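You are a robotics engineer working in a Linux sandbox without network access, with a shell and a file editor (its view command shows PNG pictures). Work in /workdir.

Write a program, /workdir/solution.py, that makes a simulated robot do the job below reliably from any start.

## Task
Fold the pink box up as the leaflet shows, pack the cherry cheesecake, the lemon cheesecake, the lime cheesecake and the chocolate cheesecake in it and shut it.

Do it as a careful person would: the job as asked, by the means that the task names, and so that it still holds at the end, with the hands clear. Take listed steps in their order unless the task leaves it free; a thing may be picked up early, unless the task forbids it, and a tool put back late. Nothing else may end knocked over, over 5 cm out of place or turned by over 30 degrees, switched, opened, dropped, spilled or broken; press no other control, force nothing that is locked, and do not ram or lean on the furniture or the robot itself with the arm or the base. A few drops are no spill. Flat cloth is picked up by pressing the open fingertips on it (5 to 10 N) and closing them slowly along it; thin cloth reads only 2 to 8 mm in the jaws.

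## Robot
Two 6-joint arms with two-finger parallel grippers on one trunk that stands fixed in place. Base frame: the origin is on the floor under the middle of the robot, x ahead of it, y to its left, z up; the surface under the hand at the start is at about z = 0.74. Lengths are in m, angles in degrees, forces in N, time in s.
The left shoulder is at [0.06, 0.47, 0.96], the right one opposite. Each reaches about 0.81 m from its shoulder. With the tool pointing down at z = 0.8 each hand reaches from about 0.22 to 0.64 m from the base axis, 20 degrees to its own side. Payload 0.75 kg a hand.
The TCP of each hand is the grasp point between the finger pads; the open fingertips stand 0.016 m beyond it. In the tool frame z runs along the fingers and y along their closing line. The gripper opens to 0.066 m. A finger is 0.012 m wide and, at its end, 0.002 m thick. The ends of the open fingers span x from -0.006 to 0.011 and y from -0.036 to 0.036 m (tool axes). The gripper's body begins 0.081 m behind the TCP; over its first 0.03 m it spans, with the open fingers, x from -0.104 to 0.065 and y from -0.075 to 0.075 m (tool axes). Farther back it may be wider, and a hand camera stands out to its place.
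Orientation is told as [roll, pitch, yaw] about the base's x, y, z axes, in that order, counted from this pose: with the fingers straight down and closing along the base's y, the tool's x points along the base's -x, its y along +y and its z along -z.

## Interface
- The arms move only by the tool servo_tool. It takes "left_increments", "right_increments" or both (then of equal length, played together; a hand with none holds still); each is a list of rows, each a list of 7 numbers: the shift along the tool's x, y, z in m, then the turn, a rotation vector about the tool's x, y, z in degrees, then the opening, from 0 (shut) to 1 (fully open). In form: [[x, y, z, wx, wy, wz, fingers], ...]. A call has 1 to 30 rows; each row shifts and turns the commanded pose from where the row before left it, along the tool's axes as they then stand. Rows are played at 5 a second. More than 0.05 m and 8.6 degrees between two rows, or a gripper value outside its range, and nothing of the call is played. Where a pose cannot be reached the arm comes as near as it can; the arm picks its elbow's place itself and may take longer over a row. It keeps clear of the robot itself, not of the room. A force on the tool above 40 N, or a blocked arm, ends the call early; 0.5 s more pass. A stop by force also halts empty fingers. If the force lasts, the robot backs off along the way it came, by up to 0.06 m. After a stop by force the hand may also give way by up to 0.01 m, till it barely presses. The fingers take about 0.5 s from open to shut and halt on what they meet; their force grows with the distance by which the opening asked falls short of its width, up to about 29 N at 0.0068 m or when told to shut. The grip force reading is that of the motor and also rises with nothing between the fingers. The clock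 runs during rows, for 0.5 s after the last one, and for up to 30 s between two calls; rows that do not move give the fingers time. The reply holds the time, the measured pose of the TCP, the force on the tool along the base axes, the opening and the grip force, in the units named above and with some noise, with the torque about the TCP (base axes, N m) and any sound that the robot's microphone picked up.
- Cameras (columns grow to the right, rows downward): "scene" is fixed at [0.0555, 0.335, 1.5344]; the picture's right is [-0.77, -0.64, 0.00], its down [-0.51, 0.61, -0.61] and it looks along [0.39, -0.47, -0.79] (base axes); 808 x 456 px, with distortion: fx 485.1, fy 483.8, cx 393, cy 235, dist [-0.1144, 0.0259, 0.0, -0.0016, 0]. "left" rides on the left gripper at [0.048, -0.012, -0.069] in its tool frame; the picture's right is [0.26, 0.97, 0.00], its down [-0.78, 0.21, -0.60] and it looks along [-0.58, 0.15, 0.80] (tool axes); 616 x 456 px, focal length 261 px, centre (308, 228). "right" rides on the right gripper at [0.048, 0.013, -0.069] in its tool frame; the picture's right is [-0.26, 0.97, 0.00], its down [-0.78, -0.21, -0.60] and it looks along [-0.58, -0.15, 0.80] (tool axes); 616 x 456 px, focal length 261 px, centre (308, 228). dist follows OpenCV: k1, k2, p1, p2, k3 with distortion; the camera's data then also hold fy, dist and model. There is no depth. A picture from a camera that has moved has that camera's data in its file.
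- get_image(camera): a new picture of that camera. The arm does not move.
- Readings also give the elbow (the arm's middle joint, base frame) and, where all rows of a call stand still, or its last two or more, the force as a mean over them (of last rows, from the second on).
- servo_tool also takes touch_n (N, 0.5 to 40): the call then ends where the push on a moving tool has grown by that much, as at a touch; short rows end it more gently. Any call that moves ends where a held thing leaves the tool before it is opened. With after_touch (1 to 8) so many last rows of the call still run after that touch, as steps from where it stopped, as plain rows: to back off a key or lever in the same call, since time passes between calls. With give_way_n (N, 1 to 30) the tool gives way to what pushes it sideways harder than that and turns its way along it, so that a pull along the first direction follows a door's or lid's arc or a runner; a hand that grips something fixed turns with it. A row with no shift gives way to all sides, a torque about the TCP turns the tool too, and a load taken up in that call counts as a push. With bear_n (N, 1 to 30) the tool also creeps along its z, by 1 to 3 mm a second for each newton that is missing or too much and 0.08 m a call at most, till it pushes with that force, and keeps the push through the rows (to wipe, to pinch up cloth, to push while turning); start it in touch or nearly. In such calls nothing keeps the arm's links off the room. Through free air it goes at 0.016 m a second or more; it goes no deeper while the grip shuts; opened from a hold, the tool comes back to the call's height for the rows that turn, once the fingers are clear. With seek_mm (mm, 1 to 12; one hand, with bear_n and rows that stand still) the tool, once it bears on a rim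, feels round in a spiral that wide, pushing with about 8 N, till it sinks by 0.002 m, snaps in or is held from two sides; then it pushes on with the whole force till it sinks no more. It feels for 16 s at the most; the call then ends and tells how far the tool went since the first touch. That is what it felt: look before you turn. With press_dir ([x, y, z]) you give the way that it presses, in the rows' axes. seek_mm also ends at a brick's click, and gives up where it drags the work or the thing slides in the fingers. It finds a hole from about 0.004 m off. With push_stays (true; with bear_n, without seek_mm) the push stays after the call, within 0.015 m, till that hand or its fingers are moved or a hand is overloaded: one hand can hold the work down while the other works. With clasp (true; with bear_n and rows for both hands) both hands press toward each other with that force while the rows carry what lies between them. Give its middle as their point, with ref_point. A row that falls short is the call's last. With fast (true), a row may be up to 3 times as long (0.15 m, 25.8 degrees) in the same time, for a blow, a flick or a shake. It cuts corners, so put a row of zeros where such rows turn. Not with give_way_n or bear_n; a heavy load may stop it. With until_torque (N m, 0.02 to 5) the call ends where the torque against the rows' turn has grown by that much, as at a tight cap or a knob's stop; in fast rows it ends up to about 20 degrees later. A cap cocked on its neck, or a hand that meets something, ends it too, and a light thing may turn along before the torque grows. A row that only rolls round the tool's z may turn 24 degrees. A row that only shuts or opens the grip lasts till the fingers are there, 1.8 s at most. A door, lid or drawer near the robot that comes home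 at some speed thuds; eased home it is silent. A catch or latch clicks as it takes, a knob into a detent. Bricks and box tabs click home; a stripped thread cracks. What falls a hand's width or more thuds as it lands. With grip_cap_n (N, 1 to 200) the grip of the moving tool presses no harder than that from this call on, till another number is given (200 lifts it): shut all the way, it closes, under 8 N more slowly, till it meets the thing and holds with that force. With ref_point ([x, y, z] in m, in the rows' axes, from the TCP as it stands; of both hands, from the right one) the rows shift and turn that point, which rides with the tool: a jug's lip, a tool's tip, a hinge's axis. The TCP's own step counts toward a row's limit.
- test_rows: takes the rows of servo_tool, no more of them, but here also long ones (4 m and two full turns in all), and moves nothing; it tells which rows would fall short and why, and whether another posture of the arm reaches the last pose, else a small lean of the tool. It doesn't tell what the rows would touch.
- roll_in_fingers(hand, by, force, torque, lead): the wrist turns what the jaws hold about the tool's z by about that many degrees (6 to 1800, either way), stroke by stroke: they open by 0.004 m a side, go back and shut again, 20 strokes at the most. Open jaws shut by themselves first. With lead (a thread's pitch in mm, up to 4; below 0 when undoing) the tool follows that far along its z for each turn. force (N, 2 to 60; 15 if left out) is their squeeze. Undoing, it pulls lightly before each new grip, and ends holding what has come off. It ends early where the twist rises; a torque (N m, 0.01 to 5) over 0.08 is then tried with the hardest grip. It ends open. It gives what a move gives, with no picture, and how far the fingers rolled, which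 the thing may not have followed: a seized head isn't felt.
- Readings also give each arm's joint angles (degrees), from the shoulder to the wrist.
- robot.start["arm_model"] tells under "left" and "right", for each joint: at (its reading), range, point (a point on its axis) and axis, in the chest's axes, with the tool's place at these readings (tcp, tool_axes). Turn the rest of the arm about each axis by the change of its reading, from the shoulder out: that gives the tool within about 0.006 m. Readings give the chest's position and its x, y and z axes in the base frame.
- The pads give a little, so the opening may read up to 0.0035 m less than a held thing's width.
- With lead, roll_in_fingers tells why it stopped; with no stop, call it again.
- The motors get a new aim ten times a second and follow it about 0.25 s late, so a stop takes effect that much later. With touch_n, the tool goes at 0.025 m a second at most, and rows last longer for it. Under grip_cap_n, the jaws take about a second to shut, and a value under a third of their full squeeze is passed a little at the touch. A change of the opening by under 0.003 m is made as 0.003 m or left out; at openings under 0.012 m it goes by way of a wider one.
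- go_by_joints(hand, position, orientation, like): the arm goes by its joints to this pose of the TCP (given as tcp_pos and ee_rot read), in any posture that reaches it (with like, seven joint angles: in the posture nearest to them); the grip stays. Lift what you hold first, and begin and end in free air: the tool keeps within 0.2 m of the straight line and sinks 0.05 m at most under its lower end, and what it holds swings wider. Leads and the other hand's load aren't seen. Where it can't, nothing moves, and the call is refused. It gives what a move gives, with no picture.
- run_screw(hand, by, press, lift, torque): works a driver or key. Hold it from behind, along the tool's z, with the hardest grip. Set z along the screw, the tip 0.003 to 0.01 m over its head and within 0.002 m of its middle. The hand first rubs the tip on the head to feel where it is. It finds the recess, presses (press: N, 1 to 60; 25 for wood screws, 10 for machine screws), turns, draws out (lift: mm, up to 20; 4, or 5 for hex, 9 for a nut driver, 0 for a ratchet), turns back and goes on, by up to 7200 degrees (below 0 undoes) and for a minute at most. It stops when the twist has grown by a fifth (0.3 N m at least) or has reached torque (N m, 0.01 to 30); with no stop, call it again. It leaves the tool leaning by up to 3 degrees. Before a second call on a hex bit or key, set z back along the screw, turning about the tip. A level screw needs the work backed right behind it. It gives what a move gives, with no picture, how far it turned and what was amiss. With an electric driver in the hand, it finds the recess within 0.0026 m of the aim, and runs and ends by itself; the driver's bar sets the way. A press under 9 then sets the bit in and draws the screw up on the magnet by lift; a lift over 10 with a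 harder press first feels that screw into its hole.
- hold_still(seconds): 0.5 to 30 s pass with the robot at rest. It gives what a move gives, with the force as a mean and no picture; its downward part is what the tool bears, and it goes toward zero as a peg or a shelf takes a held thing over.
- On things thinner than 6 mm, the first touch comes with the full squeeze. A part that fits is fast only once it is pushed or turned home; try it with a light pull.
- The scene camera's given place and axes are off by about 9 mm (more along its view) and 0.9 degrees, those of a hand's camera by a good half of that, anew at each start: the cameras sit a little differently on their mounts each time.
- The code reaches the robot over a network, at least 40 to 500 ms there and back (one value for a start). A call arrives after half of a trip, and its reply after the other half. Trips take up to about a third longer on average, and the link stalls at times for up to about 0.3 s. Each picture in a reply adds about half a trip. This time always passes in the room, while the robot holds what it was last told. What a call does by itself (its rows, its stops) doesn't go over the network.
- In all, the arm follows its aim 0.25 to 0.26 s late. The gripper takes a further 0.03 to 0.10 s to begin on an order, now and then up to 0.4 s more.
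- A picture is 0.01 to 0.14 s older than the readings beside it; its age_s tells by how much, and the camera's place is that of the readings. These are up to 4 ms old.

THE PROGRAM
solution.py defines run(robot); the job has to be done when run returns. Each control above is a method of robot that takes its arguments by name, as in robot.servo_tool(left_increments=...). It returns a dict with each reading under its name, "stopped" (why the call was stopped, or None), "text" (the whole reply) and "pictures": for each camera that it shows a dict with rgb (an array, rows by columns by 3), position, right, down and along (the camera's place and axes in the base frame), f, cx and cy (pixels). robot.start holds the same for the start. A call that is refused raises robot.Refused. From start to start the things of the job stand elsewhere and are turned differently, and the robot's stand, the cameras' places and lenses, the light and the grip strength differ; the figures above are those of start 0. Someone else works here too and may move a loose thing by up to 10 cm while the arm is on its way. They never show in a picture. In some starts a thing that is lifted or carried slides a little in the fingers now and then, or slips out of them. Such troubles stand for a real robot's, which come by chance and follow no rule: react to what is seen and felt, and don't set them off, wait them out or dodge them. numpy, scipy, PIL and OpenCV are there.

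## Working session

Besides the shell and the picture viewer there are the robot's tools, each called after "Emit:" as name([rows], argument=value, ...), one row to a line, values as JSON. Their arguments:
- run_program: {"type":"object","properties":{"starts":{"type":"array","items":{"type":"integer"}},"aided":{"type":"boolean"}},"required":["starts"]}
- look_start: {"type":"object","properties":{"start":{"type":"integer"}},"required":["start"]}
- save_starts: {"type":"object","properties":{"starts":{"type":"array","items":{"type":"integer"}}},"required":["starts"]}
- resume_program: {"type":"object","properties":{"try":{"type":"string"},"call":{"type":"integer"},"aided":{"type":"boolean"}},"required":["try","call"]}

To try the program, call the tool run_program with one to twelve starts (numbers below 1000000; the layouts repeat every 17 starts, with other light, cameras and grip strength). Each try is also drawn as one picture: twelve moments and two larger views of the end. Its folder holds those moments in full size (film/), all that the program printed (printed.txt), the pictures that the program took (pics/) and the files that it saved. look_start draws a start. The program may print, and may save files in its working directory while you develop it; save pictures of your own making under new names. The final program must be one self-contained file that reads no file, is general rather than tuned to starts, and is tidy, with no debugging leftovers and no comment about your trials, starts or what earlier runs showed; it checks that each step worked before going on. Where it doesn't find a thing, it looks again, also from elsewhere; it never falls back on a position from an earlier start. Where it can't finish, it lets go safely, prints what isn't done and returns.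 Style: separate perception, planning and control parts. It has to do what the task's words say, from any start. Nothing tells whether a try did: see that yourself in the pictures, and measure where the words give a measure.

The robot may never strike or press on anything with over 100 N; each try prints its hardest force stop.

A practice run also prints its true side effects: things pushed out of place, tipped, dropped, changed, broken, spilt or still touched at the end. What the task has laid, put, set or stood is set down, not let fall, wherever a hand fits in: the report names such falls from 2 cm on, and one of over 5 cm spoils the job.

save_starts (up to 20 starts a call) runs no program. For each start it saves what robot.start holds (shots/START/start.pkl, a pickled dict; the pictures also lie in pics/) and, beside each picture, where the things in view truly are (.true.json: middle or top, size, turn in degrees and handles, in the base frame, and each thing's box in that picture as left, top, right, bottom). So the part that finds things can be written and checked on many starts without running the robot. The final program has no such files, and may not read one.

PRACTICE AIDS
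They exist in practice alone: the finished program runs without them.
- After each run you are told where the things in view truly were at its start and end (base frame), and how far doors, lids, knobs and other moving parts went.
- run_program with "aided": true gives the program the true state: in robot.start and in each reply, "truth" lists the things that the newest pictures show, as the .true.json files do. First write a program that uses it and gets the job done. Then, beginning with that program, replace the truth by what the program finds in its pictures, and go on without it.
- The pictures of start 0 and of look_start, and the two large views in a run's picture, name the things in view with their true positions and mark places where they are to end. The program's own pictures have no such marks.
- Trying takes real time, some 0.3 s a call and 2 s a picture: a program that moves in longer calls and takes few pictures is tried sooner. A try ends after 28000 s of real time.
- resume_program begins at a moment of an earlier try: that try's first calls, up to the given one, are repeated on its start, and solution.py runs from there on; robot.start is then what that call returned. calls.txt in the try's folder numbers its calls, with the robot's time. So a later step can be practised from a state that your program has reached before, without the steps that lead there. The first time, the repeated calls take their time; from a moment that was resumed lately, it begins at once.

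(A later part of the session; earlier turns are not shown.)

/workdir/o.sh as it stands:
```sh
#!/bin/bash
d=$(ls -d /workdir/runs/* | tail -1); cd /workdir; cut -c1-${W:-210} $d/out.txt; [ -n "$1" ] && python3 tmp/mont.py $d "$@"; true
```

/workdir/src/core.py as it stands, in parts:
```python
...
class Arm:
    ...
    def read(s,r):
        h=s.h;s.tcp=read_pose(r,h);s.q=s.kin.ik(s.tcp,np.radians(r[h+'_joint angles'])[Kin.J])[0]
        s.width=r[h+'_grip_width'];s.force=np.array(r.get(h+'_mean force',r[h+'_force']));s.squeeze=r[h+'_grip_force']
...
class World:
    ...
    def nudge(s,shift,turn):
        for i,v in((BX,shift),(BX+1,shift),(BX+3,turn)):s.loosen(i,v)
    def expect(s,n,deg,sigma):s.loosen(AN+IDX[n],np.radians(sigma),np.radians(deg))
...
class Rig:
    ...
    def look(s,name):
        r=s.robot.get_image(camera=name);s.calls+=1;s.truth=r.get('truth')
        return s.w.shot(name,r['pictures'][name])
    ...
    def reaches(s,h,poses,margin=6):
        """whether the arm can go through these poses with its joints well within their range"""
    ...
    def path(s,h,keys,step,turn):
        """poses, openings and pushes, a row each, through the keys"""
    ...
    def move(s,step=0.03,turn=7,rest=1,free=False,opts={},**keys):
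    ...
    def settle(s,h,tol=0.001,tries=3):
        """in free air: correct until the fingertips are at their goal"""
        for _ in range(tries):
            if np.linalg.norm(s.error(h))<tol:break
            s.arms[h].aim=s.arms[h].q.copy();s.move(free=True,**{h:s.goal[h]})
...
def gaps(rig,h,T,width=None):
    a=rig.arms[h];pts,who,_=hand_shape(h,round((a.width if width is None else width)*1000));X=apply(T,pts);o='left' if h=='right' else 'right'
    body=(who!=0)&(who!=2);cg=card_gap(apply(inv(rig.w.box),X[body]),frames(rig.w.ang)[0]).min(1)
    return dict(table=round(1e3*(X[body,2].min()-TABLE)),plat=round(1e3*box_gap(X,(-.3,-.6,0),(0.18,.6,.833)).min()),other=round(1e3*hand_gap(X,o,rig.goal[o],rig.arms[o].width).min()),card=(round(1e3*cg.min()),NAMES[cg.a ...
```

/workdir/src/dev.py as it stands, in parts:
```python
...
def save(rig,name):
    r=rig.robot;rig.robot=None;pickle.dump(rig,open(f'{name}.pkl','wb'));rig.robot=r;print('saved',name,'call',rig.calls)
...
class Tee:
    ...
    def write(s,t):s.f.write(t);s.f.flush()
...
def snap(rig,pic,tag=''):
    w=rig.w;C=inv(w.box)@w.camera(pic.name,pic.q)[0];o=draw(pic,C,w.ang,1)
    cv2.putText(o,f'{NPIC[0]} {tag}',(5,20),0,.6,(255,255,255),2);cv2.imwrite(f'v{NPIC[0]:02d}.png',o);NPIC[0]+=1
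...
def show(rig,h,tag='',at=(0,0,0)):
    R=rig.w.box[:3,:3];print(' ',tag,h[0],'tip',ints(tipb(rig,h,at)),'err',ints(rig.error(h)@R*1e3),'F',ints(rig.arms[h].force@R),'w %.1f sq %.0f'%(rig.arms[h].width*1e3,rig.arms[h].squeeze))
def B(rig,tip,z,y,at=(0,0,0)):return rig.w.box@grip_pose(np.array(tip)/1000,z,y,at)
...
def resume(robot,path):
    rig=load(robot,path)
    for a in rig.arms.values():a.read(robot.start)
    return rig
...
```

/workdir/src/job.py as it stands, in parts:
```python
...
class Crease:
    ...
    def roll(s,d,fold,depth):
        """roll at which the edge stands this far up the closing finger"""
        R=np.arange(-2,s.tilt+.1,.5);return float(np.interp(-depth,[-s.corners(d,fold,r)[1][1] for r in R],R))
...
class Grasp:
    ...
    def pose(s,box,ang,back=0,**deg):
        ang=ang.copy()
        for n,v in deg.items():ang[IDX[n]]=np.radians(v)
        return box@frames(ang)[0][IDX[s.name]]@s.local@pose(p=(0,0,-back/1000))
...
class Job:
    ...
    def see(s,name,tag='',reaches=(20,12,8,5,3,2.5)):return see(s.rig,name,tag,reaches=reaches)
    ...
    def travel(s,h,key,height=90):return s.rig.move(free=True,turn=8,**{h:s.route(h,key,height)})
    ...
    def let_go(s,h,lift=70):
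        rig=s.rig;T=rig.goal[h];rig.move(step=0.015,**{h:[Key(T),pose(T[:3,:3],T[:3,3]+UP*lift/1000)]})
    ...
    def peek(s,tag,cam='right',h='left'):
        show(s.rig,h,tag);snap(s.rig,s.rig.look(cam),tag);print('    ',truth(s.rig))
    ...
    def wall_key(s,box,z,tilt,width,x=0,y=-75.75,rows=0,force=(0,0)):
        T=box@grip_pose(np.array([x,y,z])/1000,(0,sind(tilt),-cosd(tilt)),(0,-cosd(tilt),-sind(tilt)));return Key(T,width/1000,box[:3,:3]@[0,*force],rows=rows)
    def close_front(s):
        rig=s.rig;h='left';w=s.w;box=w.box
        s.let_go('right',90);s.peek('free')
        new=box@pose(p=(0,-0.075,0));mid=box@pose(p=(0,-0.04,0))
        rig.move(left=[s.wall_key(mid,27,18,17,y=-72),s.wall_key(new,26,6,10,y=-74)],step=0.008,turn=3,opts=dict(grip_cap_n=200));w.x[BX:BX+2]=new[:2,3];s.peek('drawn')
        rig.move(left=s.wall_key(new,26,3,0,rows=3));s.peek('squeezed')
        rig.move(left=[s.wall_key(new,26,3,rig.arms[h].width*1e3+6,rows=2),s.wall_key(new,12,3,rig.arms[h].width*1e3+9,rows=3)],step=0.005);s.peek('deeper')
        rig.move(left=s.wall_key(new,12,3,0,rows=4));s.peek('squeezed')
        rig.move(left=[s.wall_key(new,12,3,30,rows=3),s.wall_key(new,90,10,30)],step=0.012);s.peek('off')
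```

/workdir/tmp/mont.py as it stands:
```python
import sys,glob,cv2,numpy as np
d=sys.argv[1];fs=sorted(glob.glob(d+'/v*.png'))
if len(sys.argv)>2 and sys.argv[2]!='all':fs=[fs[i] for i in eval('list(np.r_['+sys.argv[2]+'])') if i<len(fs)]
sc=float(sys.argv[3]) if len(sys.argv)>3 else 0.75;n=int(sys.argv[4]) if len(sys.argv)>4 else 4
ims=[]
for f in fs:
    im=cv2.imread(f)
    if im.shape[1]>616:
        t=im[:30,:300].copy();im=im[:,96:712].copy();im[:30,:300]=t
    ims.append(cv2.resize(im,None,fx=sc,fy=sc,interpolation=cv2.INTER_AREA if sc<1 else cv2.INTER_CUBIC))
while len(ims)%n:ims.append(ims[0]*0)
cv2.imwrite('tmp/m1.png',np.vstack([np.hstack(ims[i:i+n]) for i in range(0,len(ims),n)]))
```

Emit:
resume_program(try="030_start4", call=256, aided=true)

```text
start 4: the program ran to its end; ended at 509 s after 14 calls; force stops 0; side effects: cake box front is still touched; cake box inner is still touched; picture: runs/031_start4/film.png
truly, at the start (base frame, m): pink box middle [0.416, -0.178, 0.741], turned -168.0 degrees; cherry cheesecake middle [0.618, 0.057, 0.762], turned 82.0 degrees; pink box inside top [0.417, -0.18, 0.743], turned -168.0 degrees; lemon cheesecake middle [0.539, 0.069, 0.762], turned 132.0 degrees; lime cheesecake middle [0.459, 0.08, 0.762], turned -178.0 degrees; chocolate cheesecake middle [0.38, 0.091, 0.762], turned -128.0 degrees; pink box right side middle [0.313, -0.2, 0.741], turned to -0.0 degrees (shut 90.0, open 0.0); pink box inner wall middle [0.383, -0.022, 0.741], turned to 0.0 degrees (shut 90.0, open 0.0); pink box right back ear middle [0.334, -0.301, 0.741], turned to 0.0 degrees (shut 90.0, open 0.0); cake board middle [0.499, 0.074, 0.745], turned 82.0 degrees; pink box back wall middle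 [0.438, -0.279, 0.741], turned to -0.0 degrees (shut 90.0, open 0.0); pink box wall top middle [0.389, -0.049, 0.741], turned to -0.0 degrees (shut 90.0, open 0.0); pink box right front ear middle [0.291, -0.097, 0.741], turned to -0.0 degrees (shut 90.0, open 0.0); pink box front wall middle [0.395, -0.076, 0.741], turned to -0.0 degrees (shut 90.0, open 0.0); pink box left side middle [0.52, -0.156, 0.741], turned to -0.0 degrees (shut 90.0, open 0.0); pink box right lid wing middle [0.365, -0.399, 0.741], turned to 0.0 degrees (shut 90.0, open 0.0)
truly, at the end (base frame, m): pink box middle [0.371, -0.109, 0.825], turned -178.0 degrees; cherry cheesecake middle [0.618, 0.057, 0.762], turned 82.0 degrees; pink box inside top [0.371, -0.111, 0.826], turned -178.0 degrees; lemon cheesecake middle [0.539, 0.069, 0.762], turned 132.0 degrees; lime cheesecake middle [0.459, 0.08, 0.762], turned -178.0 degrees; chocolate cheesecake middle [0.38, 0.091, 0.762], turned -128.0 degrees; pink box inner wall middle [0.369, -0.044, 0.854], turned to 110.9 degrees (shut 90.0, open 0.0); pink box front wall middle [0.368, -0.029, 0.845], turned to 88.6 degrees (shut 90.0, open 0.0); pink box back wall middle [0.376, -0.213, 0.829], turned to -1.4 degrees (shut 90.0, open 0.0); pink box wall top middle [0.368, -0.029, 0.873], turned to 41.7 degrees (shut 90.0, open 0.0); pink box right back ear middle [0.32, -0.186, 0.854], turned to 89.0 degrees (shut 90.0, open 0.0); pink box left back ear middle [0.43, -0.182, 0.854], turned to 88.0 degrees (shut 90.0, open 0.0); pink box left side middle [0.454, -0.105, 0.849], turned to 87.5 degrees (shut 90.0, open 0.0); pink box lid middle [0.38, -0.311, 0.831], turned to -0.4 degrees (shut 90.0, open 0.0); pink box right side middle [0.289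, -0.112, 0.85], turned to 87.5 degrees (shut 90.0, open 0.0); pink box right lid wing middle [0.284, -0.318, 0.831], turned to 0.4 degrees (shut 90.0, open 0.0)
truly, parts that move: pink box right side turns from 90 (shut) to 0 (open) degrees: -0 at the start, -0 to 87.6 on the way, 87.5 at the end; pink box inner wall turns from 90 (shut) to 0 (open) degrees: 0 at the start, 0 to 122.4 on the way, 110.9 at the end; pink box right back ear turns from 90 (shut) to 0 (open) degrees: 0 at the start, 0 to 89.2 on the way, 89 at the end; pink box back wall turns from 90 (shut) to 0 (open) degrees: -0 at the start, -1.6 to 0.2 on the way, -1.4 at the end; pink box wall top turns from 90 (shut) to 0 (open) degrees: -0 at the start, -0 to 47.4 on the way, 41.7 at the end; pink box right front ear turns from 90 (shut) to 0 (open) degrees: -0 at the start, -0 to 94.8 on the way, 89.5 at the end; pink box front wall turns from 90 (shut) to 0 (open) degrees: -0 at the start, -0 to 91.2 on the way, 88.6 at the end; pink box left side turns from 90 (shut) to 0 (open) degrees: -0 at the start, -0 to 87.7 on the way, 87.5 at the end
```

```bash
cd /workdir; ./o.sh all 0.7 4
```

```text
  free l tip [-1 -69 29] err [-1 0 5] F [5 -11 14] w 24.8 sq 6
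     T(373 -194 182) sR86 sL86 bR89 bL88 fR91 fL91 F90 T27 I118
  drawn l tip [1 -73 27] err [1 1 1] F [5 -7 3] w 12.3 sq 8
     T(369 -120 182) sR87 sL87 bR89 bL88 fR90 fL90 F90 I122
  squeezed l tip [1 -76 27] err [1 0 1] F [5 -9 3] w 8.5 sq 19
     T(369 -119 182 tilt 3) sR88 sL88 bR89 bL88 fR90 fL90 F91 I122
  deeper l tip [-1 -73 16] err [-1 3 4] F [-1 1 6] w 17.8 sq 3
     T(370 -117 182) sR87 sL87 bR89 bL88 fR90 fL90 F90 I121
  squeezed l tip [-1 -75 13] err [-1 1 1] F [1 -3 8] w 8.3 sq 19
     T(371 -120 182 tilt 2) sR88 sL88 bR89 bL88 fR90 fL90 F90 I121
  off l tip [-2 -76 89] err [-2 0 -1] F [-5 10 -1] w 29.3 sq 3
     T(371 -109 182 tilt 3) sR88 sL88 bR89 bL88 fR90 fL90 F89 I111
saved closed call 268
```

```bash
cd /workdir; ls runs/031_start4/pics | head -20; python3 tmp/mont.py runs/031_start4 0,1,2,4,6,7 1 3
```

```text
299_right.json
299_right.png
301_right.json
301_right.png
303_right.json
303_right.png
306_right.json
306_right.png
308_right.json
308_right.png
310_right.json
310_right.png
312_right.json
312_right.png
313_left.json
313_left.png
314_scene.json
314_scene.png
```

View /workdir/tmp/m1.png

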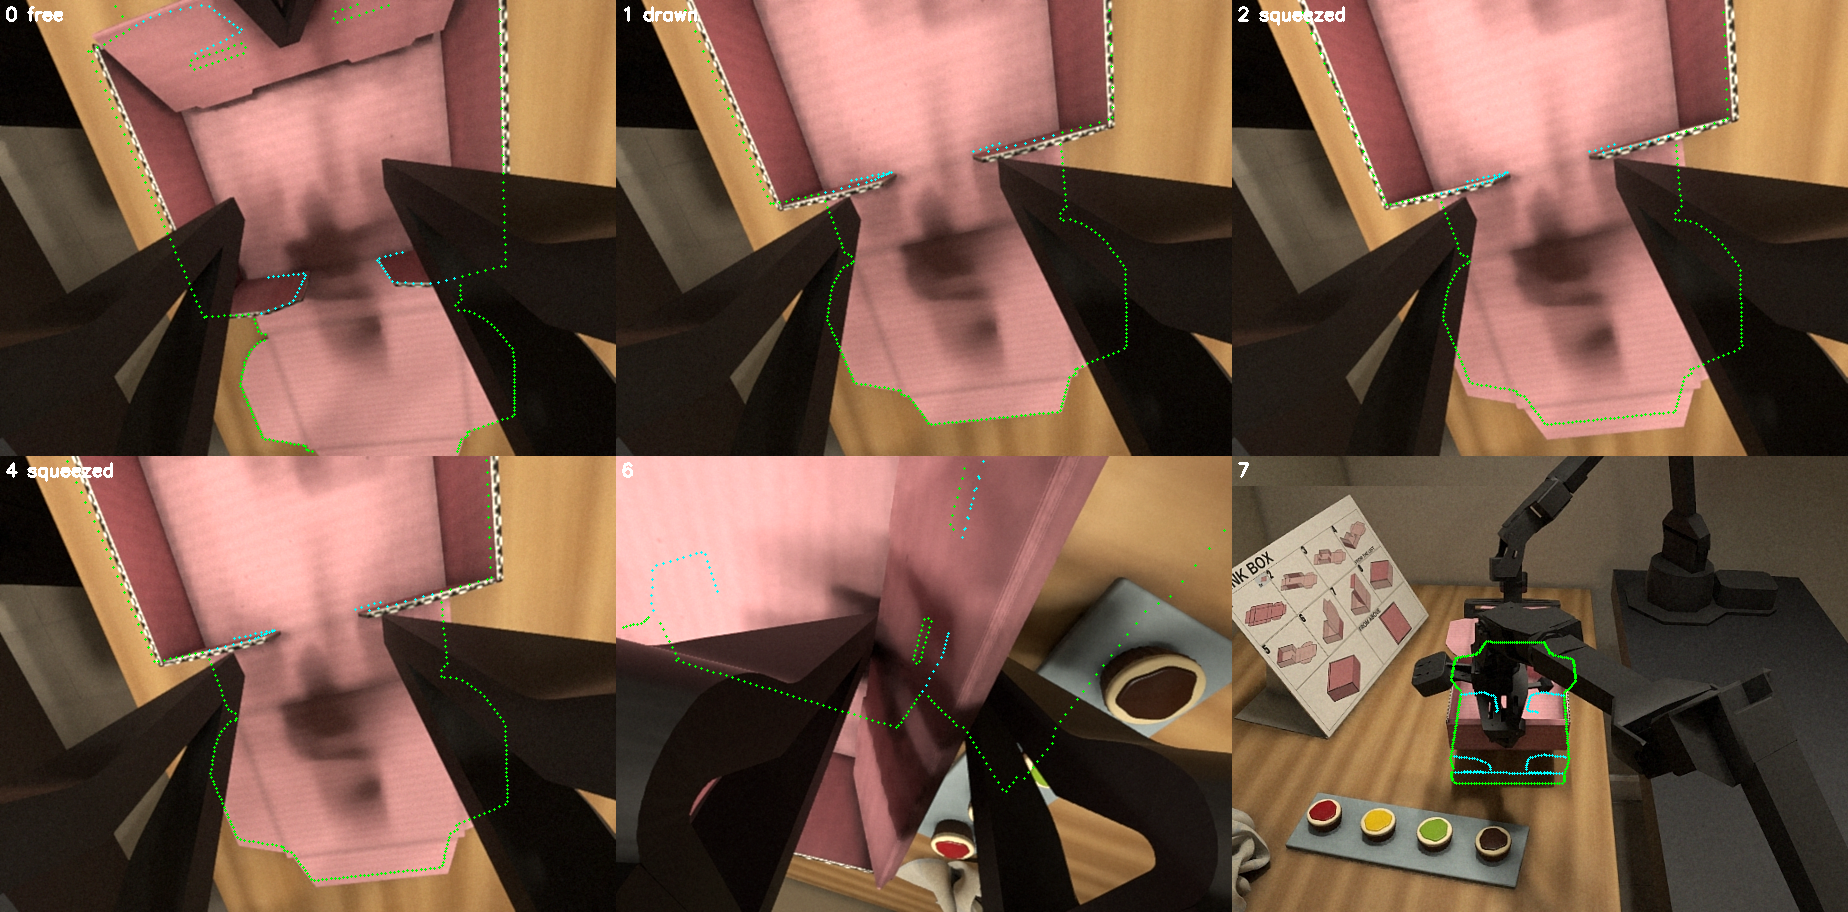

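```bash
cd /workdir; python3 - <<'E'
s=open('src/job.py').read()
a=s.index("    def close_front(");s=s[:a]
s+='''    def draw_in(s):
        rig=s.rig;h='left';w=s.w;box=w.box
        s.let_go('right',90)
        new=box@pose(p=(0,-0.075,0));mid=box@pose(p=(0,-0.04,0))
        rig.move(left=[s.wall_key(mid,27,18,17,y=-72),s.wall_key(new,22,9,14,y=-73)],step=0.008,turn=3,opts=dict(grip_cap_n=200));w.x[BX:BX+2]=new[:2,3];w.nudge(0.004,0.02)
        w.expect('front',90,1);w.expect('top',45,3);w.expect('inner',120,3);w.expect('sideL',87,2);w.expect('sideR',87,2)
    def flatten(s,x=-52,lean=66):
        rig=s.rig;h='left';w=s.w;box=w.box
        def k(y,z,force=(0,0)):
            at=np.array([0.0085,0,-0.01]);return Key(B(rig,(x,y,z),(0,-sind(lean),-cosd(lean)),(1,0,0),at),0,box[:3,:3]@[0,*force],at)
        print(gaps(rig,'right',k(-76,55).T,0),rig.reaches('right',[k(-76,55).T]))
        s.travel('right',k(-10,100),140);s.see('right','top')
        rig.move(right=[k(-77,75),k(-77,63)],step=0.012,free=True);rig.settle('right',0.002)
        rig.move(right=[k(-77,57,(0,-5)),k(-75,53,(3,-15)),k(-74,52,(3,-24))],step=0.002,rest=3);s.peek('pressed',h='right');show(rig,h)
        rig.move(left=s.wall_key(box,22,8,0,rows=3),rest=3);s.peek('squeezed',h='right');show(rig,h)
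        rig.move(right=[k(-74,56),k(-70,75),k(0,110)],step=0.012);s.peek('right off')
        rig.move(left=s.wall_key(box,22,8,30,rows=3),rest=3);s.peek('open')
'''
open('src/job.py','w').write(s)
E
cat > solution.py <<'E'
import sys;sys.path.insert(0,'/workdir/src')
from job import *
def run(robot):
    rig=resume(robot,'/workdir/runs/030_start4/roll.pkl');w=rig.w;j=Job(rig);h='right'
    j.draw_in();save(rig,'drawn');j.flatten();save(rig,'closed');snap(rig,rig.look('left'));snap(rig,rig.look('scene'))
E
```

```text
(no output)
```

Emit:
resume_program(try="030_start4", call=256, aided=true)

```text
start 4: the program ran to its end; ended at 524 s after 19 calls; force stops 0; side effects: cake box inner is still touched; picture: runs/032_start4/film.png
truly, at the start (base frame, m): pink box middle [0.416, -0.178, 0.741], turned -168.0 degrees; cherry cheesecake middle [0.618, 0.057, 0.762], turned 82.0 degrees; pink box inside top [0.417, -0.18, 0.743], turned -168.0 degrees; lemon cheesecake middle [0.539, 0.069, 0.762], turned 132.0 degrees; lime cheesecake middle [0.459, 0.08, 0.762], turned -178.0 degrees; chocolate cheesecake middle [0.38, 0.091, 0.762], turned -128.0 degrees; pink box right side middle [0.313, -0.2, 0.741], turned to -0.0 degrees (shut 90.0, open 0.0); pink box inner wall middle [0.383, -0.022, 0.741], turned to 0.0 degrees (shut 90.0, open 0.0); pink box right back ear middle [0.334, -0.301, 0.741], turned to 0.0 degrees (shut 90.0, open 0.0); cake board middle [0.499, 0.074, 0.745], turned 82.0 degrees; pink box back wall middle [0.438, -0.279, 0.741], turned to -0.0 degrees (shut 90.0, open 0.0); pink box wall top middle [0.389, -0.049, 0.741], turned to -0.0 degrees (shut 90.0, open 0.0); pink box right front ear middle [0.291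, -0.097, 0.741], turned to -0.0 degrees (shut 90.0, open 0.0); pink box front wall middle [0.395, -0.076, 0.741], turned to -0.0 degrees (shut 90.0, open 0.0); pink box left side middle [0.52, -0.156, 0.741], turned to -0.0 degrees (shut 90.0, open 0.0); pink box right lid wing middle [0.365, -0.399, 0.741], turned to 0.0 degrees (shut 90.0, open 0.0)
truly, at the end (base frame, m): pink box middle [0.371, -0.114, 0.741], turned -177.0 degrees; cherry cheesecake middle [0.618, 0.057, 0.762], turned 82.0 degrees; pink box inside top [0.371, -0.115, 0.743], turned -177.0 degrees; lemon cheesecake middle [0.539, 0.069, 0.762], turned 132.0 degrees; lime cheesecake middle [0.459, 0.08, 0.762], turned -178.0 degrees; chocolate cheesecake middle [0.38, 0.091, 0.762], turned -128.0 degrees; pink box inner wall middle [0.368, -0.051, 0.776], turned to 102.9 degrees (shut 90.0, open 0.0); pink box wall top middle [0.367, -0.035, 0.793], turned to 43.3 degrees (shut 90.0, open 0.0); pink box front wall middle [0.367, -0.034, 0.766], turned to 87.4 degrees (shut 90.0, open 0.0); pink box left front ear middle [0.42, -0.035, 0.767], turned to 89.4 degrees (shut 90.0, open 0.0); pink box left side middle [0.453, -0.11, 0.766], turned to 87.7 degrees (shut 90.0, open 0.0); pink box right side middle [0.288, -0.118, 0.766], turned to 87.6 degrees (shut 90.0, open 0.0); pink box left back ear middle [0.429, -0.188, 0.767], turned to 88.1 degrees (shut 90.0, open 0.0); pink box right back ear middle [0.32, -0.193, 0.767], turned to 89.1 degrees (shut 90.0, open 0.0); pink box back wall middle [0.376, -0.217, 0.741], turned to -0.0 degrees (shut 90.0, open 0.0); cake board middle [0.499, 0.074, 0.745], turned 82.0 degrees
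truly, parts that move: pink box right side turns from 90 (shut) to 0 (open) degrees: -0 at the start, -0 to 87.6 on the way, 87.6 at the end; pink box inner wall turns from 90 (shut) to 0 (open) degrees: 0 at the start, 0 to 123.3 on the way, 102.9 at the end; pink box right back ear turns from 90 (shut) to 0 (open) degrees: 0 at the start, 0 to 89.2 on the way, 89.1 at the end; pink box back wall turns from 90 (shut) to 0 (open) degrees: -0 at the start, -1.2 to 0.1 on the way, -0 at the end; pink box wall top turns from 90 (shut) to 0 (open) degrees: -0 at the start, -0 to 60.5 on the way, 43.3 at the end; pink box right front ear turns from 90 (shut) to 0 (open) degrees: -0 at the start, -0 to -0 on the way, -0 at the end; pink box front wall turns from 90 (shut) to 0 (open) degrees: -0 at the start, -0 to 90.5 on the way, 87.4 at the end; pink box left side turns from 90 (shut) to 0 (open) degrees: -0 at the start, -0 to 88 on the way, 87.7 at the end
```

```bash
cd /workdir; ./o.sh all 0.7 4
```

```text
saved drawn call 258
{'table': 35, 'plat': 163, 'other': 3, 'card': (14, 'sideL')} True
0 top r 24/33 E(368 -118 182) sR87 sL87 bR89 bL89 fR88 fL90 F90 T39 I123 | T(373 -117 183) sL87 bL88 fL90 F90 T39 I123
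  pressed r tip [-52 -87 56] err [-0 -1 0] F [-1 -5 22] w 0.0 sq 18
     T(369 -117 183) sL87 bL88 fL90 F90 T46 I119
   l tip [3 -73 30] err [1 -1 8] F [1 0 -4] w 15.0 sq 3
  squeezed r tip [-53 -86 55] err [-1 1 -1] F [-1 -4 22] w 0.0 sq 17
     T(371 -119 183 tilt 1) sL88 bL88 fL90 F90 T56 I122
   l tip [3 -74 29] err [0 0 7] F [7 -10 5] w 9.5 sq 20
  right off l tip [2 -73 29] err [-0 1 7] F [5 -8 3] w 9.0 sq 19
     T(371 -120 183 tilt 2) sL88 bL88 fL90 F90 T60 I119
  open l tip [1 -73 27] err [-1 1 5] F [5 -8 3] w 30.2 sq 0
     T(371 -114 183) sL88 bL88 fL89 F87 T43 I103
saved closed call 273
```

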